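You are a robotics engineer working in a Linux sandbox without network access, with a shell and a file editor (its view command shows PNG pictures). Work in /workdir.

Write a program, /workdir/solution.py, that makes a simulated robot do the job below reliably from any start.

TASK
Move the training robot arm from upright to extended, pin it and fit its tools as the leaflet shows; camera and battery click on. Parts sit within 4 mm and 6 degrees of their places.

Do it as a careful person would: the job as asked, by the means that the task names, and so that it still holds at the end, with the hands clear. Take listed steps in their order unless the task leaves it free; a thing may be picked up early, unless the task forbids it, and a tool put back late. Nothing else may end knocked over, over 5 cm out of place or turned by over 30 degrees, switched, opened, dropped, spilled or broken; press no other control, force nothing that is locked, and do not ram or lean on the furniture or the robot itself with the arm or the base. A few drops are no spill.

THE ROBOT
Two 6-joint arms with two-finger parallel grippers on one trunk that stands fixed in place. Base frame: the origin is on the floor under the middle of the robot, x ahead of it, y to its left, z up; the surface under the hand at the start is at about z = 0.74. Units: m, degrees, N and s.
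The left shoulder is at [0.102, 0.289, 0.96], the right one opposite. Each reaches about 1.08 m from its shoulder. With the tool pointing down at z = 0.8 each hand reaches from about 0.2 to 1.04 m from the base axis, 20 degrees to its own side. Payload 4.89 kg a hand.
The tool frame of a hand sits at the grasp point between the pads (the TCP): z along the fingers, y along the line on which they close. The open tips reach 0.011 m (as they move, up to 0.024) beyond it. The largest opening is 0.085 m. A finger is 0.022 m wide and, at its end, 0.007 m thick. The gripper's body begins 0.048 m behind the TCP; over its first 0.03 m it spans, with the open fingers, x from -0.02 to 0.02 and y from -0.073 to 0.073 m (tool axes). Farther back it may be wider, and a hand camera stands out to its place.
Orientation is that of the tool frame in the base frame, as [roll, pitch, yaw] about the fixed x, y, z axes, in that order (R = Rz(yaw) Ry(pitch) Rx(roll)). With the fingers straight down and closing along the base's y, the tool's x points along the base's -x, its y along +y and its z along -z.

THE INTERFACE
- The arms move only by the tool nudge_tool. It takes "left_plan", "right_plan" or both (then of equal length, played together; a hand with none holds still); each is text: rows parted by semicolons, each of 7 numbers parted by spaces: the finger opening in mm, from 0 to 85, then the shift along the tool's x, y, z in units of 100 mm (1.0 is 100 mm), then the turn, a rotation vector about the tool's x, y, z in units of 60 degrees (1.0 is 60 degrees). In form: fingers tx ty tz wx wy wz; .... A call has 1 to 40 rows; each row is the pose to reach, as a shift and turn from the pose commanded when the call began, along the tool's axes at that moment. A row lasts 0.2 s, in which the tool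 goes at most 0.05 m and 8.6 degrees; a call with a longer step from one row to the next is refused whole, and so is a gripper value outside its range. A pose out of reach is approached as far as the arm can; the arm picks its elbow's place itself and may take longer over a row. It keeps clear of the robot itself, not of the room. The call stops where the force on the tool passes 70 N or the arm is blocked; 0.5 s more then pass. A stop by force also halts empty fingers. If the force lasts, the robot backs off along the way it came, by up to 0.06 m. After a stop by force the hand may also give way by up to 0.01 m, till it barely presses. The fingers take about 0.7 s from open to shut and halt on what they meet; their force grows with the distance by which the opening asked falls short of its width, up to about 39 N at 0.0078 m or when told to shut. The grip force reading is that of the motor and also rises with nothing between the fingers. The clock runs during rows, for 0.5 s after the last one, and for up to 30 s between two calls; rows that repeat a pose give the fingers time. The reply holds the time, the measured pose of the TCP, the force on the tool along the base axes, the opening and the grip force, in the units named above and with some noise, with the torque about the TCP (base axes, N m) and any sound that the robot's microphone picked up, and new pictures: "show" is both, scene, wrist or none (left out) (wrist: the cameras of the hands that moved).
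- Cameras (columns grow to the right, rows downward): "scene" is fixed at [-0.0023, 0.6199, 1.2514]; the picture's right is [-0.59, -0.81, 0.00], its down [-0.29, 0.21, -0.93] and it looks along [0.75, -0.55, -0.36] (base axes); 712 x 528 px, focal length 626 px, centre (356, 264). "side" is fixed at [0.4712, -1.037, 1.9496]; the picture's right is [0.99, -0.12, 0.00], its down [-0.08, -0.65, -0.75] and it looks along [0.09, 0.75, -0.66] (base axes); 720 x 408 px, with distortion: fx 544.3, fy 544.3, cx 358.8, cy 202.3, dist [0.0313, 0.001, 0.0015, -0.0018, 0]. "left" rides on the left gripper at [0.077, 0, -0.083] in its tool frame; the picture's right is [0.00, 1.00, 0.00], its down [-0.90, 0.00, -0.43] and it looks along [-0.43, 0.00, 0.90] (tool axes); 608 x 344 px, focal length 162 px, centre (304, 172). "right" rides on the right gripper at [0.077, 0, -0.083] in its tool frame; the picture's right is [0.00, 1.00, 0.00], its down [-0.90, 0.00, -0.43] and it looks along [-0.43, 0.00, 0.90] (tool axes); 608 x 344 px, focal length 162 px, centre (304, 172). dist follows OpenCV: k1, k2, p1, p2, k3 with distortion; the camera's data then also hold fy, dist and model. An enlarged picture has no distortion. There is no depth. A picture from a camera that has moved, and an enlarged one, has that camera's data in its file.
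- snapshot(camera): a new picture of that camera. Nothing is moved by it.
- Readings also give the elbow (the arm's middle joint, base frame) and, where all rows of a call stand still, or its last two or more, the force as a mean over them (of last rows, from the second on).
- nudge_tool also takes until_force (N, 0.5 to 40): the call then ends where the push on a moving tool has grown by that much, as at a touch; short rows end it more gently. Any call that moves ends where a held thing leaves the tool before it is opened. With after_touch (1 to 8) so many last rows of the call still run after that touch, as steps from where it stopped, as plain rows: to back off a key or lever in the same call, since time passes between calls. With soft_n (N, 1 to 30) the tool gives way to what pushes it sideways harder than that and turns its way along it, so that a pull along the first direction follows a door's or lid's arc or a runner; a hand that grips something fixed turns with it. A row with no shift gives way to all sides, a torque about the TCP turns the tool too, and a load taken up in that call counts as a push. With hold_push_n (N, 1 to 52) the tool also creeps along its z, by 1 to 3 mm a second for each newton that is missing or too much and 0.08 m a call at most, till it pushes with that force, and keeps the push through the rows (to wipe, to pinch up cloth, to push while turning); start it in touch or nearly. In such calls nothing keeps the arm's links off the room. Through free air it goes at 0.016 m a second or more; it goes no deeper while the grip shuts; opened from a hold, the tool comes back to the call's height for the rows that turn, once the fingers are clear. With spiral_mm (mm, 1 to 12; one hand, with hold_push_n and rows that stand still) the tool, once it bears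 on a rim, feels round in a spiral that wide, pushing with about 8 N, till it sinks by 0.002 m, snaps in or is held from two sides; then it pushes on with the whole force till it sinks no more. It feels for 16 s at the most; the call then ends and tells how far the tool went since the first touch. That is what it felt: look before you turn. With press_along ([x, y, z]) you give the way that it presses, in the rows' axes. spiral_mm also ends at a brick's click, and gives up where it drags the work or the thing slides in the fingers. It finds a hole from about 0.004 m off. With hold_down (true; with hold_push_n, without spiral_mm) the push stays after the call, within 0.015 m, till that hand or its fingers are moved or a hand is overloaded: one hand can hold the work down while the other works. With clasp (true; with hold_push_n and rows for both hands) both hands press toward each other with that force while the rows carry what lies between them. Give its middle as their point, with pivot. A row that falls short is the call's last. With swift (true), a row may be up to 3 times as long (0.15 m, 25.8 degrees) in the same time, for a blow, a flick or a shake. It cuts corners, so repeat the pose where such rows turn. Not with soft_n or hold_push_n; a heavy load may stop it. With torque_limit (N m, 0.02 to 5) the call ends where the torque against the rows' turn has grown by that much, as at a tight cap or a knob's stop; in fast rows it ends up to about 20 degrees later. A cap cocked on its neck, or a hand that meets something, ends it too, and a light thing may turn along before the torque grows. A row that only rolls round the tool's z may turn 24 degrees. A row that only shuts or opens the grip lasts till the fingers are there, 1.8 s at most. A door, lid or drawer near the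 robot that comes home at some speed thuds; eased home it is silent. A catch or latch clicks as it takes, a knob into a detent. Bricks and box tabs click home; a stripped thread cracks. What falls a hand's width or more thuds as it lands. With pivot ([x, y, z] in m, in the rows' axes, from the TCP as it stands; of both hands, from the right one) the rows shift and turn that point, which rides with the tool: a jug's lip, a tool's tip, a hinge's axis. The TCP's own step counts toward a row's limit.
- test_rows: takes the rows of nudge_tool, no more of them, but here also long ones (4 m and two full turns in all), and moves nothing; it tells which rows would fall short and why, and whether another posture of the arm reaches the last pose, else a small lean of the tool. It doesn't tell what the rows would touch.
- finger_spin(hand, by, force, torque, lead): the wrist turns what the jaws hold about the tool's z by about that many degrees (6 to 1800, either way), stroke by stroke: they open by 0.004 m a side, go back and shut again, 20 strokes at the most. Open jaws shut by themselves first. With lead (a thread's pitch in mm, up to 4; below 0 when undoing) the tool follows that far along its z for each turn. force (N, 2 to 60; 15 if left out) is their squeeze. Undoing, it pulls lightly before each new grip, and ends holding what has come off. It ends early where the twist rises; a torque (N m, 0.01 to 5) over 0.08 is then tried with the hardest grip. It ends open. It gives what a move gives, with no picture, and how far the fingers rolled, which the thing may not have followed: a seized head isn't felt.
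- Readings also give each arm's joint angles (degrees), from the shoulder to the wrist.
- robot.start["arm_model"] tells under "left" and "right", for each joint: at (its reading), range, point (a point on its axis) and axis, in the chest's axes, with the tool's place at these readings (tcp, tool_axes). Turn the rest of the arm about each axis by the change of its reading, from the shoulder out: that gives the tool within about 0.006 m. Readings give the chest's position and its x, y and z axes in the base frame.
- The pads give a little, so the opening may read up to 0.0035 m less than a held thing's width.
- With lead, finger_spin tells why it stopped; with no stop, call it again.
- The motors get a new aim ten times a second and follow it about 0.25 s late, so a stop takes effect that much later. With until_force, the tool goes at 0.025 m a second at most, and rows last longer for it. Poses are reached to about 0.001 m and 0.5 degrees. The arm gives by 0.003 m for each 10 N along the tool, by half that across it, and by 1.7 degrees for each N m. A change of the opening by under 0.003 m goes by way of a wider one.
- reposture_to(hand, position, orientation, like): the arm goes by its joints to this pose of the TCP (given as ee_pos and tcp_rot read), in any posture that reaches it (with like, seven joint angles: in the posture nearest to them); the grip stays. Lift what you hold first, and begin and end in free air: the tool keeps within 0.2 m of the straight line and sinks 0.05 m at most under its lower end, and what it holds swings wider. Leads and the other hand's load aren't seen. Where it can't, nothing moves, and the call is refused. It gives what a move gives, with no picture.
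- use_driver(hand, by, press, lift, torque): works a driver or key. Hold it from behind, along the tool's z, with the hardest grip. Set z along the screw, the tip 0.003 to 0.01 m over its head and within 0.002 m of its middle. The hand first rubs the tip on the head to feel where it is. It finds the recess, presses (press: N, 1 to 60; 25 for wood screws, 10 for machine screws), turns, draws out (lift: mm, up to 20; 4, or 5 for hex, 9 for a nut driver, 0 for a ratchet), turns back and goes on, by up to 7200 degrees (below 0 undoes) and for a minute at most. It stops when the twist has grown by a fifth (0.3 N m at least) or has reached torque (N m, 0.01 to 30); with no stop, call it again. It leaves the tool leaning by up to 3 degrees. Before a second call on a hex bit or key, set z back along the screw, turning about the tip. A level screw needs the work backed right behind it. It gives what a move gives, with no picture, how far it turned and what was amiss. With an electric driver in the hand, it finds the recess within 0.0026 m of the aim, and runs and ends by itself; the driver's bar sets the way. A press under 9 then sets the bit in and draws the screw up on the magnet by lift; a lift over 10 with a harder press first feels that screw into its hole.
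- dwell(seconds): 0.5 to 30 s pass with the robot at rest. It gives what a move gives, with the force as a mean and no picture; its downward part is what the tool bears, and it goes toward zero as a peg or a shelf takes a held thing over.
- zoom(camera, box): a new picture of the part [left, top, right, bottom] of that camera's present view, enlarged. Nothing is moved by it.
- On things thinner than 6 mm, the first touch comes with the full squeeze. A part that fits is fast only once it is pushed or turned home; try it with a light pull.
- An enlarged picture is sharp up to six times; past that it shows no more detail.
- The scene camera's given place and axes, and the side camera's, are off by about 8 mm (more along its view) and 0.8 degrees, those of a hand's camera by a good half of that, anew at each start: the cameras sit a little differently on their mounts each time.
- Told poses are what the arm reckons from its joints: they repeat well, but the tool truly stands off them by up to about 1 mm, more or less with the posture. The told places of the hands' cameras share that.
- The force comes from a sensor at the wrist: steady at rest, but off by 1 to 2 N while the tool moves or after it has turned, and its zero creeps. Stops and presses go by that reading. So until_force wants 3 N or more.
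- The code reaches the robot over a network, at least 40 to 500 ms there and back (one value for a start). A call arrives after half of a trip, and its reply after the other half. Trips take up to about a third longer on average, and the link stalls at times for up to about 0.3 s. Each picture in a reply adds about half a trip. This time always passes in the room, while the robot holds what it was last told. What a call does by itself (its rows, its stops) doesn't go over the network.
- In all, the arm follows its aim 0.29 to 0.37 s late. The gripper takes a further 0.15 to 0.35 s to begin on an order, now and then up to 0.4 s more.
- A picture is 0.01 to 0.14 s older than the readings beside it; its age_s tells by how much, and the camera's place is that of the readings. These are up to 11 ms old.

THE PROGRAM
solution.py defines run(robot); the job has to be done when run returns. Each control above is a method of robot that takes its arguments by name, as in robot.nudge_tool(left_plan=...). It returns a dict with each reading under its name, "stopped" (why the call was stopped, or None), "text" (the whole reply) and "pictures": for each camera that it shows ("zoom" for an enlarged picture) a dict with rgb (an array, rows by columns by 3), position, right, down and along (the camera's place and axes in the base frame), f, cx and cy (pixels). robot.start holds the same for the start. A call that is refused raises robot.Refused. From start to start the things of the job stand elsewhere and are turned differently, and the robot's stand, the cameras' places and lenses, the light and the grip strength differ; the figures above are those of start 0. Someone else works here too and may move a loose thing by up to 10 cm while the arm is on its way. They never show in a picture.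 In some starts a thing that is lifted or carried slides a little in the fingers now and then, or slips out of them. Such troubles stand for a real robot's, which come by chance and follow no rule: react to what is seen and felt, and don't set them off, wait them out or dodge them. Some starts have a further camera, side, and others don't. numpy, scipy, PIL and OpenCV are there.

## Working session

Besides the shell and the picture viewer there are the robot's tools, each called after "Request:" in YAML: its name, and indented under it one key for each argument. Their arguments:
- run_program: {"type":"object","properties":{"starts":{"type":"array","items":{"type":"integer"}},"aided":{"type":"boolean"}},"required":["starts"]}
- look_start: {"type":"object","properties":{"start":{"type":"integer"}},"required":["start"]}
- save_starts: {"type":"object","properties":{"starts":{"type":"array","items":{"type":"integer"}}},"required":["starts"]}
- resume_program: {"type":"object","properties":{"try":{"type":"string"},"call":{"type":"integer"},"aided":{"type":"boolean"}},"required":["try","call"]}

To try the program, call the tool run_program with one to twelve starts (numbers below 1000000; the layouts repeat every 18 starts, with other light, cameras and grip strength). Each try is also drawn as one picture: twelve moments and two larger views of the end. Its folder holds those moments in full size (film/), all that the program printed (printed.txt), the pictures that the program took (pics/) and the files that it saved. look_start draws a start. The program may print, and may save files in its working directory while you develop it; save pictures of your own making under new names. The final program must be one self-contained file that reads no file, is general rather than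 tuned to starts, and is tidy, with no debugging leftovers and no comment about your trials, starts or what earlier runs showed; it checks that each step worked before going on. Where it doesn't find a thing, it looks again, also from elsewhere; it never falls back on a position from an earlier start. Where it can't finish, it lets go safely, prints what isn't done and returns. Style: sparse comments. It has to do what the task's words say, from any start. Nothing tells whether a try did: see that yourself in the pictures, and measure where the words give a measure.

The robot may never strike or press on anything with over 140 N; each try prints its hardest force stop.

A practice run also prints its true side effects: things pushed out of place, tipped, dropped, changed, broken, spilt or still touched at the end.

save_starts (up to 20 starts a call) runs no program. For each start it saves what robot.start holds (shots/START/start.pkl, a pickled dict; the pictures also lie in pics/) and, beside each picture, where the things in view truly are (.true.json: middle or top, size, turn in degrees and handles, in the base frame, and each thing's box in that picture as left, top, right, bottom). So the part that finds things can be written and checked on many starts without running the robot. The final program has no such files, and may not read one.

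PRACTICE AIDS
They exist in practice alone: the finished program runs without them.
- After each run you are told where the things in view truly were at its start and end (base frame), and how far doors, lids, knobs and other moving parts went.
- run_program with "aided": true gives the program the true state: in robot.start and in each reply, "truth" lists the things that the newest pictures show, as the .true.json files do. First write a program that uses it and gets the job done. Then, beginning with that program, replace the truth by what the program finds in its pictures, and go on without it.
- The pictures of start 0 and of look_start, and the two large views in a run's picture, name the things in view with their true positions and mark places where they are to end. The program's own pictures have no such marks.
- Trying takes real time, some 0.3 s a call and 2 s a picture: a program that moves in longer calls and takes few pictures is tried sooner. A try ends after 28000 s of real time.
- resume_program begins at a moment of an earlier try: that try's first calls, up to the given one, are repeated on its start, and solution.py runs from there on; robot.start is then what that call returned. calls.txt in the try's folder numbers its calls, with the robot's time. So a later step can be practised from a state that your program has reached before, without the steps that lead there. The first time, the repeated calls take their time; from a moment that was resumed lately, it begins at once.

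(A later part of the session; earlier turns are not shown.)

```bash
cd /workdir; ls; wc -l src/*.py; cat mk.sh; cat src/e_job.py
```

```text
__pycache__
dev.py
e1.py
e2.py
e3.py
e4.py
e5.py
e6.py
ed.py
fits
geo.py
grab.py
grab2.py
k0.npy
m1.py
m2.py
m3.py
main.py
main_012.py
main_015.py
main_016.py
main_017.py
main_018.py
main_020.py
main_021.py
main_022.py
meas.py
mk.sh
mont.py
o1.txt
o2.txt
pics
plan.py
qs.py
recs
refit.py
replay.py
rerec.py
resume.py
runs
shots
sm.py
solution.py
src
st31.pkl
start0
t1.py
t10.py
t11.py
t12.py
t13.py
t2.py
t3.py
t4.py
t5.py
t6.py
t7.py
t8.py
t9.py
top.py
tr.py
xlib.py
  355 src/a_model.py
  297 src/b_vision.py
  196 src/c_motion.py
  271 src/d_place.py
  523 src/e_job.py
 1642 total
cd /workdir; cat src/*.py > main.py; cat main.py dev.py > solution.py; python3 -m py_compile solution.py


# ---------------------------------------------------------------- the job

# The shut fingertips push a spot of each link round, from a little before it to past its stop.
Push = namedtuple('Push', 'spot offset tilts before past')
PUSHES = (Push((0, 30, 140), (0, 7, 0), (45, 25), 5, 7),
          Push((38, 30, 130), (0, 0, 4), (0, 0), 5, 9),
          Push((-12, 56, -8), (0, 7, 4), (0, 0), 11, 18))
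# Directions to look from, as yaw and slant.
UPRIGHT_VIEWS = ((-30, 58), (30, 58))
EXTENDED_VIEWS = ((40, 48), (0, 62), (-40, 48), (0, 25))
ALL_ROUND_VIEWS = ((0, 22), (60, 42), (-60, 42))
SEARCH_SPOTS = list(itertools.product((-130, 140), (-460, -160, 140, 380), [0]))
# Where a seat is felt for, along and across the line on which the fingers close.
PROBES = ((0, 0), (0, 0), (0, 1.8), (0, -1.8), (1.6, 0), (-1.6, 0), (0, 3.6), (0, -3.6),
          (1.6, 1.8), (1.6, -1.8), (-1.6, 1.8), (-1.6, -1.8))
GOOD_FIT = 0.6


def persist(action, attempts):
    for _ in range(attempts - 1):
        try:
            return action()
        except Lost:
            raise
        except Trouble as trouble:
            print(f'Trying again: {trouble}.')
    return action()


class Job:
    def __init__(self, robot):
        self.robot = robot
        self.hands = [Hand(robot, 'left'), Hand(robot, 'right')]
        self.room_eyes = {name: Eye() for name in robot.start['pictures']
                          if name not in ('left', 'right')}
        self.place = None
        self.pins = [lock_pin(rack, hole) for rack, hole in zip(PIN_RACK, PIN_HOLES)]
        self.tools = [vision_camera(), nutrunner(), battery()]

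    @property
    def hand(self):
        return self.hands[0]

    @property
    def idle_hand(self):
        return self.hands[1]

    def steps(self):
        """The name of each step, what it does and how often that may be tried."""
        yield 'find the training arm', self.survey, 3
        for joint, name in enumerate(JOINTS):
            yield f'turn the {name} to its stop', functools.partial(self.extend, joint), 3
        yield 'check the extended arm', self.check_arm, 3
        for name, pin in zip(JOINTS, self.pins):
            yield f'pin the {name}', functools.partial(self.fit, pin), 8
        for tool in self.tools:
            yield f'fit the {tool.name}', functools.partial(self.fit, tool), 8
        yield 'check all parts', self.check_parts, 3

    # ------------------------------------------------------------ getting about

    def travel(self, goal):
        hand = self.hand
        route = self.place.route(hand, goal)
        if not route:
            raise Trouble(f'the {hand.side} arm has no free way')
        across, down = route
        if down and lowest(carry_balls(goal, hand.balls())) < CROSSING_HEIGHT - 10:
            hand.move(hand.pose, *across)
            if self.watch_loose_parts(goal):
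                return self.travel(goal)
            across = []
        return hand.move(*across, *down, goal)

    def use(self, hand):
        if hand is not self.hand:
            self.travel(self.hand.parked)
            self.hands.reverse()
            self.measure_station(EXTENDED_VIEWS, 250)

    def look_at(self, point, yaw=0, slant=22, away=280, part=None):
        """Brings the hand's camera to a free place near the one asked for."""
        hand, place = self.hand, self.place
        obstacles, solids = place.obstacles(hand), place.solids(part)
        yaw += rotation_vector(place.station)[2]
        changes = itertools.product((0, 15, -15, 40, -40, 90, -90, 150, -150), (0, -10, -22, 20),
                                    (0, 50, 120))
        for change in sorted(changes, key=lambda c: norm(np.divide(c, (20, 10, 50)))):
            pose = hand.vantage(point, *np.add((yaw, slant, away), change))
            lens = (pose @ hand.lens)[:3, 3]
            if part and cast(lens, unit(point - lens)[None], solids)[1] < norm(point - lens):
                continue
            gaps, leeway = place.room(hand, obstacles, [pose], gripper_balls(WIDE_OPEN))
            if gaps.min() > 25 and leeway > 12 and place.route(hand, pose, (20, 10)):
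                self.travel(pose)
                return hand.set_fingers(WIDE_OPEN)
        raise Trouble('there is no free place to look from')

    def room_views(self):
        return [View(self.robot.snapshot(camera=name)['pictures'][name], eye)
                for name, eye in self.room_eyes.items()]

    def snapshot(self):
        return self.hand.snapshot().balanced(self.place.solids())

    def close_up(self, points, margin):
        return self.hand.close_up(points, margin).balanced(self.place.solids())

    # ------------------------------------------------------------ the training arm

    def survey(self):
        for lift in (0, 60, 60):
            for hand in self.hands if lift else []:
                hand.move(shift(lift * Z) @ hand.pose, step=20)
            views = self.room_views() + [hand.snapshot() for hand in self.hands]
            station = find_station(views)
            if station is not None:
                break
        else:
            raise Trouble("the training arm isn't in sight")
        place = self.place = Workplace(self.hands, station, self.pins + self.tools)
        for pin in self.pins:
            pin.seat, pin.pose = pin.rack, station @ pin.rack.pose
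        for view in views:
            view.balanced(place.solids())
        place.leaflet = placed(LEAFLET, find_leaflet(views, station), 15)
        middle = apply(station, (0, -80, 0))
        self.hands.sort(key=lambda hand: -hand.arm.reach(middle))
        self.travel(self.hand.parked)
        self.hands.reverse()
        views += self.measure_station(UPRIGHT_VIEWS, 310) + [self.snapshot()]
        for view in views[:len(self.room_eyes)]:
            fit_pose([Sighting(view, place.marks(), place.solids(marks=False))], place.station,
                     [0.01] * 6, place.station, (25, 12, 6, 3), view.eye)
        place.leaflet = placed(LEAFLET, find_leaflet(views, place.station), 15)

    def view_of_arm(self, yaw, slant, away):
        marks = apply(self.place.station, [solid.pose[:3, 3] for solid in self.place.marks()])
        self.look_at((marks.min(0) + marks.max(0)) / 2, yaw, slant, away)
        return self.close_up(marks, 45)

    def measure_station(self, directions, away):
        """Fits the station's pose and the mount of the hand's camera to views from all round."""
        place, views = self.place, []
        for aside in (0, 15):
            views += [self.view_of_arm(yaw + aside, slant, away) for yaw, slant in directions]
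            for reaches in ((25, 15, 8), (5, 3, 1.5, 1)):
                others = place.solids(marks=False)
                fit = fit_pose([Sighting(view, place.marks(), others) for view in views],
                               place.station, (20, 20, 3, 0.1, 0.1, 4), place.station, reaches,
                               self.hand.eye)
                place.correct(fit.pose, place.angles)
            if fit.quality > GOOD_FIT:
                return views
        raise Trouble("the training arm doesn't look as expected")

    def match_link(self, joint, view, station, changes=(0,)):
        """Fits a joint's angle to a view. Gives the station's pose as that link shows it."""
        place, expected = self.place, self.place.angles[joint]
        rest = [[] if link == joint else solids for link, solids in enumerate(LINK_MARKS)]
        for change in changes:
            place.set_angle(joint, expected + change)
            others = place.solids(marks=False) + placed(place.links(rest), place.station)
            guess = station @ link_frames(place.angles)[joint]
            fit = fit_pose([Sighting(view, LINK_MARKS[joint], others)], guess,
                           (0.7, 0.5, 0.5, 15, 0.1, 0.1), guess, (12, 6, 3, 1.5))
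            if fit.quality > 0.7:
                change += rotation_vector(inverse(guess) @ fit.pose)[0]
                place.set_angle(joint, expected + change)
                return fit.pose @ inverse(link_frames(place.angles)[joint])
        place.set_angle(joint, expected)
        raise Trouble(f"the {JOINTS[joint]} can't be made out")

    def read_joint(self, joint):
        """Measures a joint's angle, trying the angles nearest to the expected one first."""
        station = self.place.station
        ends = apply(station @ link_frames(self.place.angles)[joint], [(0, 0, 0), PUSHES[joint].spot])
        for yaw, margin in ((0, 45), (25, 120), (-25, 120)):
            self.look_at(ends.mean(0), yaw, 55, 250)
            view = self.close_up(ends, margin)
            with contextlib.suppress(Trouble):
                return self.match_link(joint, view, station, sorted(range(-80, 81, 8), key=abs))
        raise Trouble(f"the {JOINTS[joint]} isn't in sight")

    def read_joints(self):
        """Even pinned joints have some play, so they are measured after each touch."""
        view, station = self.view_of_arm(*EXTENDED_VIEWS[0], 250), self.place.station
        for joint in range(len(JOINTS)):
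            try:
                station = self.match_link(joint, view, station)
            except Trouble:
                with contextlib.suppress(Trouble):
                    self.read_joint(joint)
        for joint, pin in enumerate(self.pins):
            if pin.seat is not pin.home and self.place.angles[joint] < EXTENDED[joint] - 1.5:
                self.extend(joint)

    def push(self, joint):
        place, push = self.place, PUSHES[joint]

        def tool(lead):
            frame = link_frames([*place.angles[:joint], lead])[joint]
            tilt = np.interp(lead, (0, EXTENDED[joint]), push.tilts)
            spot = apply(frame, push.spot) + push.offset
            return backed(place.station @ shift(spot) @ pointing(0, tilt), 20)

        leads = np.arange(min(place.angles[joint], EXTENDED[joint]) - push.before,
                          EXTENDED[joint] + push.past, np.degrees(2 / norm(push.spot)))
        leeway = {hand: min(hand.arm.posture(backed(tool(lead), HOVER + 30)).leeway for lead in leads)
                  for hand in self.hands}
        if leeway[self.hand] < min(12, leeway[self.idle_hand]):
            self.use(self.idle_hand)
        hand, poses = self.hand, [tool(lead) for lead in leads]
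        last_stretch = max(np.searchsorted(leads, EXTENDED[joint] - push.before), 1)
        hand.set_fingers(0)
        above = (backed(poses[0], length) for length in (HOVER, 55, 40, 25))
        self.travel(next((pose for pose in above if hand.arm.posture(pose).leeway > 12), poses[0]))
        if not hand.feel(poses[0], step=5):
            if not hand.feel(*poses[:last_stretch:2], force=12, step=5):
                hand.feel(*poses[last_stretch:], force=8)
            place.set_angle(joint, leads[np.argmin([distance(hand.pose, pose) for pose in poses])])
        hand.move(backed(hand.pose, HOVER), step=20)

    def extend(self, joint):
        self.push(joint)
        self.read_joint(joint)
        reached = self.place.angles[joint]
        if abs(reached - EXTENDED[joint]) > 2.5:
            raise Trouble(f'the {JOINTS[joint]} stands at {reached:.0f} degrees')
        self.place.set_angle(joint, EXTENDED[joint])

    def check_arm(self):
        self.measure_station(EXTENDED_VIEWS, 250)
        for x in (-60, 130):
            missing = [tool for tool in self.tools if tool.pose is None]
            if missing:
                self.look_at(apply(self.place.station, (x, -170, 0)), slant=15, away=400)
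                view = self.snapshot()
                for tool in missing:
                    self.confirm(tool, self.place.suspects(tool, view))

    # ------------------------------------------------------------ finding the parts

    def refine(self, part, views, pose, seat=None):
        sightings = [Sighting(view, part.solids, self.place.solids(part)) for view in views]
        if seat:
            play = 0.6 if seat is part.home else 0.15
            fit = fit_pose(sightings, pose, (play, play, 4, 0.2, 0.2, 1), pose @ shift(part.middle))
            return fit._replace(seat=seat)
        fit = fit_pose(sightings, pose, (8, 8, 0.1, 0.1, 0.1, 12), shift(part.centre(pose)))
        if len(views) == 1 or fit.quality < 0.25:
            return fit
        centre = shift(part.centre(fit.pose))
        if part.fallen:
            leaning = fit_pose(sightings, fit.pose, (4, 4, 2, 5, 5, 8), centre)
            fit = best_first([fit, leaning._replace(quality=leaning.quality - 0.05)])[0]
        # The hand stands a little off its told pose, differently in each view.
        singly = np.mean([fit_pose([sighting], fit.pose, [0.5] * 6, centre, (1.5, 1)).quality
                          for sighting in sightings])
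        return fit._replace(quality=fit.quality + 0.6 * max(singly - fit.quality, 0))

    def hand_for(self, part):
        ends = part.centre(), self.place.pose_in(part.home)[:3, 3]
        own, other = (max(map(hand.arm.reach, ends)) for hand in self.hands)
        comfortable = 930 if part.seat is part.home else min(770, other + 250)
        return self.idle_hand if own > max(other, comfortable) else self.hand

    def inspect(self, part, hand):
        """Looks closely where the part is thought to be. Tells whether it is there."""
        self.use(hand)
        mark, views = apply(part.pose, part.mark), []
        enough = 1 if part.seat or part.is_round and not part.fallen else len(ALL_ROUND_VIEWS)
        directions = ALL_ROUND_VIEWS
        if part.seat:
            directions = [(yaw, 22 + 28 * part.seat.out[2]) for yaw in (0, 40, -40)]
        for count, (yaw, slant) in enumerate(directions, 1):
            with contextlib.suppress(Trouble):
                self.look_at(mark, yaw, slant, max(200, CROSSING_HEIGHT + 125 - mark[2]), part)
                views.append(self.close_up(apply(part.pose, part.points), 35))
            if count >= enough and views and self.recognise(part, views[-enough:]):
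                return norm(apply(part.pose, part.mark) - mark) < 25 or self.inspect(part, hand)
        return False

    def recognise(self, part, views):
        for guesses in self.place.guesses(part, views):
            fits = best_first([self.refine(part, views, rough.pose, rough.seat) for rough in guesses],
                              GOOD_FIT)
            if fits:
                part.pose, _, part.seat = fits[0]
                return True
        return False

    def confirm(self, part, suspects):
        return any(self.recognise(part, [self.close_up(apply(fit.pose, part.points), 25)])
                   for fit in suspects[:4])

    def search_views(self, part):
        """Pictures from above the hand's place, then from all over the table."""
        here = (*self.hand.pose[:2, 3], TABLE_HEIGHT)
        spots = sorted(apply(self.place.station, SEARCH_SPOTS), key=lambda spot: norm(spot - here))
        for yaw, spot in itertools.product((0, 90), (here, *spots)):
            with contextlib.suppress(Trouble):
                self.look_at(spot, yaw, 12, 380)
                yield from [self.snapshot(), self.close_up([spot], 150), *self.room_views()]
            part.fallen = True

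    def find(self, part):
        if part.pose is not None and self.inspect(part, self.hand_for(part)):
            return
        part.pose = part.seat = None
        tried = []
        for view in self.search_views(part):
            for suspect in self.place.seated_poses(part, view) + self.place.suspects(part, view)[:2]:
                if sum(part.offset(suspect.pose, pose)[0] < 25 for pose in tried) < 2:
                    tried.append(suspect.pose)
                    part.pose, _, part.seat = suspect
                    if self.inspect(part, self.hand_for(part)):
                        return
                    part.pose = part.seat = None
        raise Lost(f"the {part.name} wasn't found")

    def watch_loose_parts(self, goal):
        """Before the hand goes down among the parts: tells whether one of them has been moved."""
        near = [part for part in self.place.loose_parts()
                if part.pose is None or norm((part.pose - goal)[:2, 3]) < 260]
        view, moved = self.snapshot() if near else None, []
        for part in near:
            before, suspects = part.pose, self.place.suspects(part, view)
            if before is not None:
                suspects = [fit for fit in suspects if part.offset(before, fit.pose)[0] < 140]
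                if any(part.offset(before, fit.pose)[0] < 15 for fit in suspects):
                    continue
            if self.confirm(part, suspects) and (before is None or distance(before, part.pose) > 15):
                moved += placed(part.solids, part.pose, part.padding)
        if moved:
            poses = between(goal, backed(goal, 0 if self.hand.part else -HOVER), 20)
            if self.place.room(self.hand, Obstacles(moved), poses, self.hand.balls())[0].min() < 3:
                raise Trouble('a part has been moved into the way')
        return bool(moved)

    # ------------------------------------------------------------ fitting the parts

    def release(self, opening):
        self.hand.part = None
        self.hand.set_fingers(opening)
        self.hand.move(backed(self.hand.pose, HOVER), step=15)

    def pick(self, part, approach):
        hand, place = self.hand, self.place
        planned = part.pose
        grip = inverse(planned) @ approach.pose
        clear = tip_reach(approach.opening) - apply(inverse(grip), part.points)[:, 2].min() + 6

        def aim(expected, tolerance):
            view = self.close_up(apply(expected, part.points), 15)
            fit = self.refine(part, [view], expected, part.seat)
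            if fit.quality < 0.5 or part.offset(expected, fit.pose)[0] > tolerance:
                raise Trouble(f"the {part.name} isn't where it was")
            return fit.pose

        hand.set_fingers(approach.opening)
        self.travel(backed(approach.pose, HOVER))
        try:
            if hand.feel(backed(approach.pose, min(clear, HOVER)), step=5):
                raise Trouble(f'the fingers met something above the {part.name}')
            part.pose = aim(planned, 5)
            goal = part.pose @ grip
            if hand.feel(backed(goal, min(clear, HOVER)), goal, step=5):
                raise Trouble(f'the fingers met something beside the {part.name}')
            aim(part.pose, 2.5)
            hand.set_fingers(0)
            if abs(hand.gap - approach.width) > 3.5:
                raise Trouble(f'the fingers missed the {part.name}')
        except Trouble:
            self.release(approach.opening)
            raise
        miss = (inverse(hand.pose) @ goal)[:3, 3] * (1, 0, 1)
        hand.part, hand.grasp = part, shift(miss) @ inverse(grip)
        if hand.feel(shift(place.way_out(part.seat, 10)) @ hand.pose, force=15, step=5):
            hand.feel(goal)
            self.release(approach.opening)
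            raise Trouble(f'the {part.name} is stuck')
        part.seat = None

    def measure_grasp(self):
        """Looks how the part lies in the fingers. Tells whether it has slid."""
        hand, part = self.hand, self.hand.part
        view = self.close_up(apply(part.pose, part.points), 15)
        sightings = [Sighting(view, part.solids, self.place.solids(part))]
        pads = backed(hand.pose, -10)
        pads = pads @ turn(Y, np.degrees(np.arctan2(-pads[2, 0], -pads[2, 2])))
        held = fit_pose(sightings, part.pose, (0.5, 0.2, 0.5, 0.3, 0.7, 0.3), pads, (3, 1.5, 1))
        slid = best_first(fit_pose(sightings, shift(drop * pads[:3, 2]) @ part.pose,
                                   (1, 0.2, 5, 0.3, 4, 0.3), pads) for drop in (0, 6, 12))[0]
        fit = slid if slid.quality > held.quality + 0.06 else held
        if fit.quality < 0.45:
            return False
        off, askew = part.offset(part.pose, fit.pose)
        part.pose, hand.grasp = fit.pose, inverse(hand.pose) @ fit.pose
        return off > 3 or askew > 3

    def line_up(self, seat):
        """Brings the held part before a seat. Gives the tool pose at which it will be in."""
        hand, place = self.hand, self.place
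        for _ in range(4):
            leave = place.leave(hand, place.obstacles(hand), hand.part, seat, inverse(hand.grasp),
                                hand.span())
            if not leave.width:
                raise Trouble(f"the {hand.part.name} can't be put in its place in this grip")
            seated = leave.pose @ hand.grasp
            self.travel(shift(place.way_out(seat, 20)) @ leave.pose)
            if not self.measure_grasp():
                return leave._replace(pose=seated @ inverse(hand.grasp))
        raise Trouble(f'the {hand.part.name} keeps sliding in the fingers')

    def press_in(self, seat, goal):
        """Tells whether the held part went in far enough to be let go; if not, draws it back."""
        hand, place = self.hand, self.place
        light, firm = hand.part.pushes

        def at(depth):
            return shift(place.way_out(seat, -depth)) @ goal

        def reached():
            return (at(0) - hand.pose)[:3, 3] @ unit(place.way_out(seat, 1))

        hand.move(at(-13), step=5)
        hand.heard = ''
        if not hand.feel(at(-5), step=5):
            hand.feel(at(seat.entry + 8), force=light if seat.entry else 5)
            is_in = 'snap' in hand.heard if seat.clicks else reached() > seat.entry - 1
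            if reached() > 1.5 and not is_in:
                hand.feel(at(seat.entry + 12), force=firm, step=2)
        if reached() > seat.holds or 'snap' in hand.heard:
            return True
        hand.move(at(-20), step=5)
        return False

    def put(self, seat):
        part = self.hand.part
        for along, across in PROBES:
            leave = self.line_up(seat)
            closing = leave.pose[:3, 1]
            aside = along * closing + across * np.cross(closing, unit(self.place.way_out(seat, 1)))
            if self.press_in(seat, shift(aside) @ leave.pose):
                part.seat = seat if seat.entry else None
                part.fallen |= not seat.entry
                return self.release(leave.opening)
        raise Trouble(f"the {part.name} doesn't go in")

    def put_aside(self):
        """Puts the held part back in its rack or on the table."""
        hand, place, part = self.hand, self.place, self.hand.part
        for seat in filter(None, (part.rack, *place.free_places(part, part.rests))):
            with contextlib.suppress(Trouble):
                self.put(seat)
            if not hand.part:
                return
        hand.feel(shift((TABLE_HEIGHT - hand.pose[2, 3]) * Z) @ hand.pose, step=5)
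        part.pose, part.fallen = None, True
        self.release(hand.span() + 12)

    def advance(self, part):
        """Puts a part in its home or, where that can't be done at once, takes a step toward it."""
        place, hands = self.place, self.hands[::-1 if len(part.tried) % 3 == 2 else 1]
        for (thing, seat), hand in ((move, hand) for move in place.moves(part) for hand in hands):
            approach = place.transfer(hand, thing, seat)
            if approach and (hand is not self.hand or thing is not part):
                if not self.inspect(thing, hand):
                    self.find(thing)
                approach = place.transfer(self.hand, thing, seat)
            if approach:
                thing.tried.append(approach.pose)
                self.pick(thing, approach)
                return self.put(seat)
        raise Trouble(f'there is no way to grip the {part.name}')

    def fit(self, part):
        if self.hand.part:
            self.put_aside()
        for _ in range(5):
            if part.tried:
                self.read_joints()
            self.find(part)
            if self.place.is_home(part):
                return
            self.advance(part)
        raise Trouble(f"the {part.name} doesn't sit right")

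    def check_parts(self):
        place = self.place
        if self.hand.part:
            self.put_aside()
        self.look_at(apply(place.station, (0, -160, 170)), 0, 42, 300)
        views = [self.close_up(apply(place.pose_in(part.home), part.points), 30)
                 for part in place.parts]
        for part, view in zip(place.parts, views):
            if not (self.recognise(part, [view]) and place.is_home(part)):
                self.fit(part)

    def withdraw(self):
        if self.hand.part:
            self.put_aside()
        if self.place:
            self.travel(self.hand.parked)


def run(robot):
    job = Job(robot)
    steps = list(job.steps())
    try:
        while steps:
            persist(*steps[0][1:])
            del steps[0]
        print('The arm is extended and pinned, and its tools are fitted.')
    except Trouble as trouble:
        print(f"Stopped: {trouble}. Not done: {'; '.join(step[0] for step in steps)}.")
    try:
        persist(job.withdraw, 2)
    except Trouble as trouble:
        print(f"The hands aren't clear: {trouble}.")
```

```bash
cd /workdir; cat src/a_model.py src/c_motion.py
```

```text
"""Extends the training arm, pins its joints and fits camera, nutrunner and battery.

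Lengths are in mm, angles in degrees, poses are 4x4 matrices. The station frame lies on the
table under the model's shoulder: x along the joint axes, away from the robot, and z up.
"""
import contextlib
import copy
import functools
import itertools
from collections import namedtuple

import cv2
import numpy as np
from scipy import ndimage
from scipy.spatial import ConvexHull
from scipy.spatial.transform import Rotation

X, Y, Z = np.eye(3)
norm, inverse = np.linalg.norm, np.linalg.inv


class Trouble(Exception):
    """A step didn't work."""


class Lost(Trouble):
    """A part was looked for everywhere in vain."""


# ---------------------------------------------------------------- poses

def shift(*offset):
    pose = np.eye(4)
    pose[:3, 3] = np.ravel(offset)
    return pose


def turn(axis, degrees=1.0):
    pose = np.eye(4)
    pose[:3, :3] = cv2.Rodrigues(np.radians(degrees) * np.asarray(axis, float))[0]
    return pose


def twist(six):
    return shift(six[:3]) @ turn(six[3:])


def apply(pose, points):
    return np.asarray(points, float) @ pose[:3, :3].T + pose[:3, 3]


def rotation_vector(pose):
    return Rotation.from_matrix(pose[:3, :3]).as_rotvec(degrees=True)


def distance(a, b):
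    return norm(a[:3, 3] - b[:3, 3])


def swing(a, b):
    return np.degrees(np.arccos(np.clip((np.sum(a[:3, :3] * b[:3, :3]) - 1) / 2, -1, 1)))


def angle(u, v):
    return np.degrees(np.arccos(np.clip(u @ v, -1, 1)))


def unit(v):
    return v / np.maximum(norm(v, axis=-1, keepdims=True), 1e-9)


def tipping(u, v):
    """The shortest turn from direction u to direction v, as a rotation vector."""
    return unit(np.cross(u, v)) * angle(u, v)


def pointing(yaw=0, tilt=0):
    """Fingers down, then tilted forward and turned about the vertical."""
    return turn(Z, yaw) @ turn(Y, 180 - tilt)


# ---------------------------------------------------------------- shapes

class Solid:
    """A convex body, for drawing, hiding and keeping clear of."""

    def __init__(self, colour, points, is_round=False):
        self.colour, self.is_round = colour, is_round
        low, high = points.min(0), points.max(0)
        self.half = (high - low) / 2
        self.pose = shift((high + low) / 2)
        self.points = points - self.pose[:3, 3]
        self.radius = norm(self.points, axis=1).max()
        self.planes = np.unique(ConvexHull(self.points).equations.round(5), axis=0)
        self.padding = 0

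    def at(self, pose, padding=None):
        moved = copy.copy(self)
        moved.pose = pose @ self.pose
        if padding is not None:
            moved.padding = padding
        return moved


def placed(solids, pose, padding=None):
    return [solid.at(pose, padding) for solid in solids]


def box(colour, x, y, z, bevel=0.0):
    corners = np.array(list(itertools.product(x, y, z)), float)
    inward = np.sign(corners.mean(0) - corners) * bevel
    return Solid(colour, np.vstack([corners + inward * (1 - axis) for axis in (X, Y, Z)]))


def lathe(colour, *profile):
    """A round body about z, from pairs of height and radius."""
    t = np.linspace(0, 2 * np.pi, 48, endpoint=False)
    rings = [np.c_[r * np.cos(t), r * np.sin(t), np.full_like(t, z)] for z, r in profile]
    return Solid(colour, np.vstack(rings), is_round=True)


def cast(origin, rays, solids):
    """Index of the first solid on each ray (-1 for none), and its distance."""
    first, depth = np.full(len(rays), -1), np.full(len(rays), np.inf)
    for i, solid in enumerate(solids):
        towards = solid.pose[:3, 3] - origin
        near = np.flatnonzero(towards @ towards - (rays @ towards) ** 2 < solid.radius ** 2)
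        if not len(near):
            continue
        normals = solid.planes[:, :3] @ solid.pose[:3, :3].T
        rate = rays[near] @ normals.T + 1e-12
        reach = (normals @ towards - solid.planes[:, 3]) / rate
        enter = np.where(rate < 0, reach, -np.inf).max(1)
        leave = np.where(rate > 0, reach, np.inf).min(1)
        hit = (enter > 0) & (enter < leave) & (enter < depth[near])
        first[near[hit]], depth[near[hit]] = i, enter[hit]
    return first, depth


def colours_of(solids):
    return np.array([solid.colour for solid in solids] + ['none'])


class Obstacles:
    def __init__(self, solids):
        self.back = np.array([inverse(s.pose)[:3] for s in solids])
        self.half = np.array([s.half for s in solids])[:, :, None]
        self.round = np.array([s.is_round for s in solids])
        self.padding = np.array([s.padding for s in solids])

    def gaps(self, balls):
        """For each solid, its distance from the nearest of the balls (x, y, z, radius)."""
        local = self.back[:, :, :3] @ balls[:, :3].T + self.back[:, :, 3:]
        out = np.abs(local) - self.half
        out[self.round, 0] = norm(local[self.round, :2], axis=1) - self.half[self.round, 0]
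        out[self.round, 1] = -np.inf
        apart = norm(np.maximum(out, 0), axis=1) + np.minimum(out.max(1), 0)
        return (apart - balls[:, 3]).min(1) - self.padding


def carry_balls(pose, balls):
    return np.c_[apply(pose, balls[:, :3]), balls[:, 3]]


def lowest(balls):
    return np.min(balls[:, 2] - balls[:, 3])


# ---------------------------------------------------------------- the station

TABLE_HEIGHT = 740
TABLE_X, TABLE_Y = (-260, 440), (-750, 550)
PLATE_X, PLATE_Y, PLATE_TOP = (-51, 72), (-320, 55), 10
JOINTS = ('shoulder', 'elbow', 'wrist')
EXTENDED = (50, 55, 75)


def link_frames(angles):
    frames, pose = [], np.eye(4)
    for length, bend in zip((85, 140, 130), angles):
        pose = pose @ shift(0, 0, length) @ turn(X, bend)
        frames.append(pose)
    return frames


def hub(radius):
    return placed([lathe('orange', (-13, radius), (13, radius)),
                   lathe('dark', (-13.8, 8), (-13, 8))], turn(Y, 90))


def hub_back(radius):
    return lathe('dark', (15, radius), (41, radius)).at(turn(Y, 90))


SHOULDER, ELBOW, WRIST = link_frames(EXTENDED)
LINK_MARKS = (
    hub(31) + placed(hub(31), shift(0, 0, 140)),
    placed(hub(27), shift(0, 0, 130)),
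    [lathe('orange', (-9.5, 16.5), (9.5, 16.5)).at(shift(0, 52, 0))])
LINK_BODIES = (
    [lathe('white', (25, 11), (115, 11))],
    [hub_back(31), hub_back(27).at(shift(0, 0, 130)),
     lathe('white', (25, 11), (110, 11)).at(shift(28, 0, 0)),
     box('dark', (16, 40), (-184, -158), (160, 183)).at(inverse(ELBOW)),
     box('steel', (22.5, 33.5), (-176.5, -165.5), (183, 191)).at(inverse(ELBOW))],
    [box('orange', (-8, 8), (24, 39), (-8.5, 8.5))])
LABEL = box('orange', (-40, -10), (-215, -65), (10.2, 10.5))
FIXTURES = [
    box('table', TABLE_X, TABLE_Y, (-40, 0)),
    box('dark', PLATE_X, PLATE_Y, (0, PLATE_TOP)),
    lathe('dark', (10, 40), (20, 40)).at(shift(20, 0, 0)),
    lathe('dark', (20, 32), (54, 32)).at(shift(20, 0, 0)),
    hub_back(31).at(shift(0, 0, 85)),
    box('mixed', (-29, 29), (-315, -255), (10, 43)),
    box('white', (-20, 20), (97, 233), (0, 50)),
    box('white', (-10, 10), (75, 255), (0, 6)),
    box('white', (-68, 8), (-400, -380), (0, 6)),
    lathe('white', (0, 17), (95, 17)).at(shift(-30, -390, 0)),
    lathe('mixed', (95, 12.5), (95.1, 12.5)).at(shift(-30, -390, 0)),
    box('mixed', (438, 500), (-800, 600), (0, 620)),
    box('mixed', (228, 430), (-677, -533), (0, 90))]

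# The leaflet's frame lies in the middle of its lower edge.
SHEET = turn(Y, 29)
LEAFLET = [box('mixed', (-2, 6), (-215, 215), (0, 310)).at(SHEET),
           box('mixed', (70, 190), (-210, 210), (0, 110))]
ROBOT_STAND = [box('dark', (-120, 170), (-560, 560), (600, 805)),
               lathe('dark', (800, 70), (1800, 70))]


# ---------------------------------------------------------------- the parts
# A part's z axis points out of its seat. It goes in by the seat's entry, and from a depth of
# holds on it can be let go. A seat on a link is given for the extended arm.

Grip = namedtuple('Grip', 'point across width depth cost')
Seat = namedtuple('Seat', 'pose entry holds out link clicks', defaults=(0, -15, Z, None, False))


class Part:
    def __init__(self, name, solids, grips, rests, home, rack=None, is_round=True, padding=4,
                 pushes=(12, 20)):
        self.name, self.solids, self.grips = name, solids, grips
        self.home, self.rack = home, rack
        self.is_round, self.padding, self.pushes = is_round, padding, pushes
        self.colours = [c for c in dict.fromkeys(s.colour for s in solids) if c != 'steel']
        self.points = np.vstack([apply(s.pose, s.points) for s in solids])
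        self.mark = solids[0].pose[:3, 3]
        self.balls = np.pad(self.points[::3], ((0, 0), (0, 1)))
        self.middle = (self.points.min(0) + self.points.max(0)) / 2
        self.radius = norm(self.points - self.middle, axis=1).max()
        self.rests = [shift(0, 0, -apply(r, self.points)[:, 2].min()) @ r for r in rests]
        self.pose = None
        self.seat = None
        self.fallen = False
        self.tried = []

    def centre(self, pose=None):
        return apply(self.pose if pose is None else pose, self.middle)

    def spins(self):
        return [turn(Z, a) for a in (range(0, 360, 15) if self.is_round else [0])]

    def offset(self, pose, other):
        """Distance and turn between two poses of the part."""
        turned = angle(pose[:3, 2], other[:3, 2]) if self.is_round else swing(pose, other)
        return norm(self.centre(pose) - self.centre(other)), turned


UPRIGHT, LYING, UPSIDE_DOWN = np.eye(4), turn(Y, -90), turn(Y, 180)
PIN_RACK = [Seat(shift(-20.7, y, 33.4) @ turn(Y, -91.7), 38, 14, -X) for y in (215, 165, 115)]
PIN_HOLES = [
    Seat(shift(frame[:3, 3] + apply(turn(X, bearing), (-13, radius, 0))) @ LYING, 38, 14, -X, link)
    for frame, radius, bearing, link in
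    ((SHOULDER, 21, 30, 0), (ELBOW, 21, 85, 0), (WRIST, 17.5, 80, 1))]
CAMERA_SEAT = Seat(shift(28, -171, 183) @ turn(Z, -90), 8, 4.5, link=1, clicks=True)
RING_SEAT = Seat(shift(0, -284.8, 61), 90, 55, link=2)
BATTERY_SEAT = Seat(RING_SEAT.pose @ shift(0, 0, 144), 8, 4.5, link=2, clicks=True)


def lock_pin(rack, hole):
    return Part(
        'pin',
        [lathe('red', (0, 8.3), (0.8, 9), (20.6, 9), (22, 7.8)),
         lathe('steel', (-38, 1.6), (-34, 3.85), (0, 3.85))],
        [Grip((0, 0, 15.8), 0, 18, 10, 0), Grip((0, 0, 15.8), 0, 18, 4, 1.5),
         Grip((0, 0, -17), 0, 8, 4, 6)],
        [LYING, UPSIDE_DOWN], hole, rack, padding=1)


def vision_camera():
    return Part(
        'camera',
        [box('blue', (-16, 16), (-13, 13), (0, 28), bevel=0.9),
         lathe('dark', (16, 9), (28, 9)).at(shift(0, 0, 16) @ turn(Y, 90))],
        [Grip(point, across + flip, width, depth, cost + extra)
         for point, across, width, cost in (((0, 0, 16), 0, 26, 0), ((6, 0, 16), 90, 44, 4))
         for depth, extra in ((10, 0), (3, 1.5)) for flip in (0, 180)],
        [UPRIGHT, LYING, turn(Y, 90), turn(X, 90), turn(X, -90), UPSIDE_DOWN],
        CAMERA_SEAT, is_round=False)


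def nutrunner():
    return Part(
        'nutrunner',
        [lathe('teal', (94, 13.8), (136, 13.8)), lathe('teal', (136, 15), (144, 15)),
         lathe('teal', (144, 6), (151, 6), (152, 5)), lathe('steel', (90, 15), (94, 15)),
         lathe('steel', (42, 6), (50, 11), (90, 11)), lathe('dark', (19, 4), (42, 4)),
         lathe('dark', (0, 7.4), (0.7, 7.9), (16, 7.9), (19, 4))],
        [Grip((0, 0, 126), 0, 30, 10, 0), Grip((0, 0, 114), 0, 28, 5, 1.5),
         Grip((0, 0, 72), 0, 22, 5, 6)],
        [UPRIGHT, LYING], RING_SEAT, padding=10, pushes=(5, 10))


def battery():
    return Part(
        'battery',
        [lathe('dark', (0, 14.2), (0.8, 15), (18, 15)), lathe('orange', (18, 15.05), (23, 15.05)),
         lathe('dark', (23, 15), (29, 15), (31, 13))],
        [Grip((0, 0, 16), 0, 30, 10, 0), Grip((0, 0, 16), 0, 30, 4, 1.5)],
        [UPRIGHT, LYING, UPSIDE_DOWN], BATTERY_SEAT)


# ---------------------------------------------------------------- the gripper

def tip_reach(opening):
    """How far the fingertips stand beyond the TCP."""
    return np.sqrt(57.15 ** 2 - (opening / 2 - 5.1) ** 2) - 32.4


@functools.cache
def gripper_solids(opening):
    """What the gripper hides from its own camera."""
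    y, tip = opening / 2, tip_reach(opening)
    finger = [box('gripper', (-12, 12), (y - 0.4, y + 9), (tip - 40, tip + 1)),
              box('gripper', (-12, 12), (y + 6, y + 17), (tip - 45, tip - 2)),
              box('gripper', (-21, 21), (y + 1, y + 38), (tip - 110, tip - 43)),
              box('gripper', (-21, 21), (-7, 12), (-5, 60)).at(
                  shift(0, 13, -83) @ turn(X, -np.degrees(np.arcsin((y - 5.1) / 57.15))))]
    return finger + placed(finger, turn(Z, 180)) + [lathe('gripper', (-160, 40), (-68, 40))]


@functools.cache
def gripper_balls(opening):
    """Balls that cover the gripper, its camera and a margin."""
    y, tip = opening / 2, tip_reach(opening)
    finger = [(x, y + d, tip - 0.5, 0.5) for x in (-10.5, 0, 10.5) for d in (0.5, 6.5)]
    finger += [(x, y + 3.7, tip - up, 3.7) for x in (-7.3, 7.3) for up in (5, 12, 20, 28, 36)]
    finger += [(x, y + 8, tip - up, 7) for x in (-3, 3) for up in (16, 28, 40)]
    finger += [(x, side, tip - up, 13) for x in (-8, 8) for side, up in
               ((y + 10, 56), (y + 21, 63), (y / 2 + 37, 80), (52 + y / 8, 98), (18, 92))]
    body = [(0, 0, -108, 44), (0, 0, -140, 44), (0, 0, -175, 46), (-46, 0, -118, 28),
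            (55, 0, -112, 20), (84, 0, -95, 28)]
    return np.array(finger + [(x, -side, z, r) for x, side, z, r in finger] + body)


# ---------------------------------------------------------------- moving

WIDE_OPEN = 85
LINK_RADIUS = 48
LEAST_BEND = 15
SPECK = box('gripper', (0, 0.1), (0, 0.1), (0, 0.1))
Posture = namedtuple('Posture', 'heading roll leeway balls')


class Arm:
    """The kinematics of one of the robot's arms, with the elbow up."""

    def __init__(self, model, chest):
        joints = apply(chest, 1000 * np.array(model['point']))
        normal, along = np.array([model['axis'][1], model['tool_axes'][2]]) @ chest[:3, :3].T
        self.base = joints[0]
        self.aside = (joints - self.base) @ normal
        flat = joints - self.aside[:, None] * normal
        self.upper, self.fore = norm(flat[3] - flat[1]), norm(flat[4] - flat[3])
        rest = apply(chest, 1000 * np.array(model['tcp'])) - joints[5]
        self.tool, self.wrist = rest @ along, norm(np.cross(rest, along))
        self.ranges = np.array(model['range'])[[0, 1, 3, 4, 6]].T
        self.ranges[0, 2] = LEAST_BEND

    def posture(self, pose):
        """Leeway is the least angle left to a joint's end or a singular posture."""
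        wrist = apply(pose, (0, 0, -self.tool)) - self.base
        heading = (np.arctan2(wrist[1], wrist[0])
                   - np.arcsin(np.clip(self.aside[6] / norm(wrist[:2]), -1, 1)))
        out, normal = turn(Z, np.degrees(heading))[:3, :2].T
        along = pose[:3, 2]
        link = unit((along @ out) * Z - along[2] * out)
        end = wrist - self.aside[6] * normal - self.wrist * link
        cosine = (end @ end - self.upper ** 2 - self.fore ** 2) / (2 * self.upper * self.fore)
        bend = np.arccos(np.clip(cosine, -1, 1))
        lean = (np.arctan2(end @ out, end[2])
                - np.arctan2(self.fore * np.sin(bend), self.upper + self.fore * np.cos(bend)))
        pitch = lean + bend + np.arctan2(link[2], link @ out)
        roll = np.arctan2(-link @ pose[:3, 1], -link @ pose[:3, 0])
        angles = np.degrees([heading, lean, bend, pitch, roll])
        leeway = min(*(angles - self.ranges[0]), *(self.ranges[1] - angles),
                     70 - abs(90 - angle(along, normal)))
        elbow = self.upper * (np.sin(lean) * out + np.cos(lean) * Z)
        corners = [point + self.aside[joint] * normal for point, joint in
                   ((elbow / 2, 1), (elbow, 1), (elbow, 3), (end, 3), (end, 6))] + [wrist]
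        spine = np.vstack([np.linspace(a, b, count + 1)[1:] for a, b, count in
                           zip(corners, corners[1:], (3, 2, 7, 3, 2))])
        balls = np.c_[spine + self.base, np.full(len(spine), LINK_RADIUS)]
        return Posture(angles[0], angles[-1], leeway, balls)

    def reach(self, point):
        return norm((point - self.base)[:2])

    def coordinates(self, pose):
        """Bearing, reach, height, tilt about x and y, and the yaw as the wrist is wound."""
        x, y, _ = pose[:3, 3] - self.base
        tilt = tipping(-Z, pose[:3, 2])
        back = (turn(-tilt) @ pose)[:3, 0]
        posture = self.posture(pose)
        wound = posture.heading + posture.roll
        yaw = wound + (np.degrees(np.arctan2(back[1], back[0])) - wound) % 360 - 180
        return np.array([np.degrees(np.arctan2(y, x)), np.hypot(x, y), pose[2, 3], *tilt[:2], yaw])

    def pose_at(self, coordinates):
        bearing, reach, height, *tilt, yaw = coordinates
        place = self.base * (1, 1, 0) + apply(turn(Z, bearing), (reach, 0, height))
        return shift(place) @ turn((*tilt, 0)) @ pointing(yaw)

    def sweep(self, corners):
        """Poses through the corners, given as coordinates, slowing down at each."""
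        poses = []
        for a, b in zip(corners, corners[1:]):
            change = b - a
            length = norm([np.radians(change[0]) * max(a[1], b[1]), *change[1:3]])
            rows = max(length / 28, norm(change[3:]) / 5)
            if rows > 0.01:
                shares = (1 - np.cos(np.linspace(0, np.pi, int(rows) + 3)[1:])) / 2
                poses += [self.pose_at(a + share * change) for share in shares]
        return poses


def between(a, b, step):
    """Poses on the straight way from a to b, without a."""
    count = int(max(distance(a, b) / step, swing(a, b) / 8)) + 1
    way, turning = b[:3, 3] - a[:3, 3], rotation_vector(inverse(a) @ b)
    return [shift(way * share) @ a @ turn(turning * share)
            for share in np.linspace(0, 1, count + 1)[1:]]


def subdivided(poses, step):
    return [pose for a, b in zip(poses, poses[1:]) for pose in between(a, b, step)]


def backed(pose, length):
    return pose @ shift(0, 0, -length)


class Hand:
    def __init__(self, robot, side):
        self.robot, self.side = robot, side
        chest = shift(1000 * np.array(robot.start['chest position']))
        chest[:3, :3] = np.transpose(robot.start['chest axes'])
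        self.arm = Arm(robot.start['arm_model'][side], chest)
        bearing = 62 * np.sign(self.arm.base[1])
        self.parked = self.arm.pose_at((bearing, 390, 1150, 0, 0, bearing))
        self.eye = Eye()
        self.opening = WIDE_OPEN
        self.part = None
        self.grasp = None
        self.heard = ''
        self.note(robot.start)
        self.first_view = self.view(robot.start['pictures'][side])
        self.lens = inverse(self.pose) @ self.first_view.told

    def note(self, reply):
        self.pose = shift(1000 * np.array(reply[self.side + '_ee_pos']))
        self.pose[:3, :3] = Rotation.from_euler(
            'xyz', reply[self.side + '_tcp_rot'], degrees=True).as_matrix()
        self.gap = 1000 * reply[self.side + '_finger_gap']
        self.force = np.array(reply[self.side + '_ft_force'])
        self.heard += str(reply.get('heard', ''))
        if self.part:
            self.part.pose = self.pose @ self.grasp

    def span(self):
        return int(np.clip(round(self.gap), 0, WIDE_OPEN))

    def balls(self):
        """The gripper and its load, in the tool frame."""
        balls = gripper_balls(self.span())
        return np.vstack([balls, carry_balls(self.grasp, self.part.balls)]) if self.part else balls

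    def play(self, poses, **options):
        """One call to the robot. Tells whether it was stopped."""
        steps = [inverse(self.pose) @ pose for pose in poses]
        rows = [(self.opening, *step[:3, 3] / 100, *rotation_vector(step) / 60) for step in steps]
        plan = '; '.join(' '.join(f'{value:.5f}' for value in row) for row in rows)
        try:
            reply = self.robot.nudge_tool(**{self.side + '_plan': plan}, **options)
        except self.robot.Refused as refusal:
            raise Trouble(f'a move was refused: {refusal}') from refusal
        self.note(reply)
        if self.part and reply['stopped']:
            self.note(self.robot.dwell(seconds=0.6))
        if self.part and self.gap < 5:
            part, self.part = self.part, None
            part.pose, part.seat, part.fallen = None, None, True
            raise Trouble(f'the {part.name} slipped out of the fingers')
        return bool(reply['stopped'])

    def follow(self, poses, step, **options):
        rows = subdivided([self.pose, *poses], step) + [poses[-1]]
        while rows:
            batch, rows = rows[:40], rows[40:]
            if self.play(batch, **options):
                return True
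            if not options and distance(self.pose, batch[-1]) > 10:
                raise Trouble(f'the {self.side} arm fell short')
        return False

    def move(self, *poses, step=45):
        if self.follow(poses, step):
            raise Trouble(f'the {self.side} arm was stopped')

    def feel(self, *poses, force=5, step=3):
        """Moves till the tool meets that force. Tells whether it did."""
        return self.follow(poses, step, until_force=force)

    def set_fingers(self, opening):
        if opening != self.opening:
            self.opening = opening
            self.play([self.pose] * 3)

    def view(self, picture):
        return View(picture, self.eye, placed(gripper_solids(self.span()), self.pose))

    def snapshot(self):
        return self.view(self.robot.snapshot(camera=self.side)['pictures'][self.side])

    def close_up(self, points, margin):
        whole = self.first_view
        pixels, depth = whole.project(points, self.pose @ self.lens @ twist(self.eye.mount))
        border = margin * whole.f / depth[:, None]
        low, high = (pixels - border).min(0), (pixels + border).max(0)
        size = np.floor(whole.size * np.clip(((high - low) / whole.size).max(), 0.2, 0.95))
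        corner = np.clip((low + high - size) // 2, 0, whole.size - size)
        reply = self.robot.zoom(camera=self.side, box=[int(v) for v in (*corner, *corner + size)])
        return self.view(reply['pictures']['zoom'])

    def vantage(self, point, yaw, slant, away):
        """The tool pose from which the camera looks at the point, slanting from the vertical."""
        squint = min(slant, 22)
        gaze = apply(turn(Y, -squint), away * Z)
        return shift(point) @ pointing(yaw, slant - squint) @ shift(-self.lens[:3, 3] - gaze)
```

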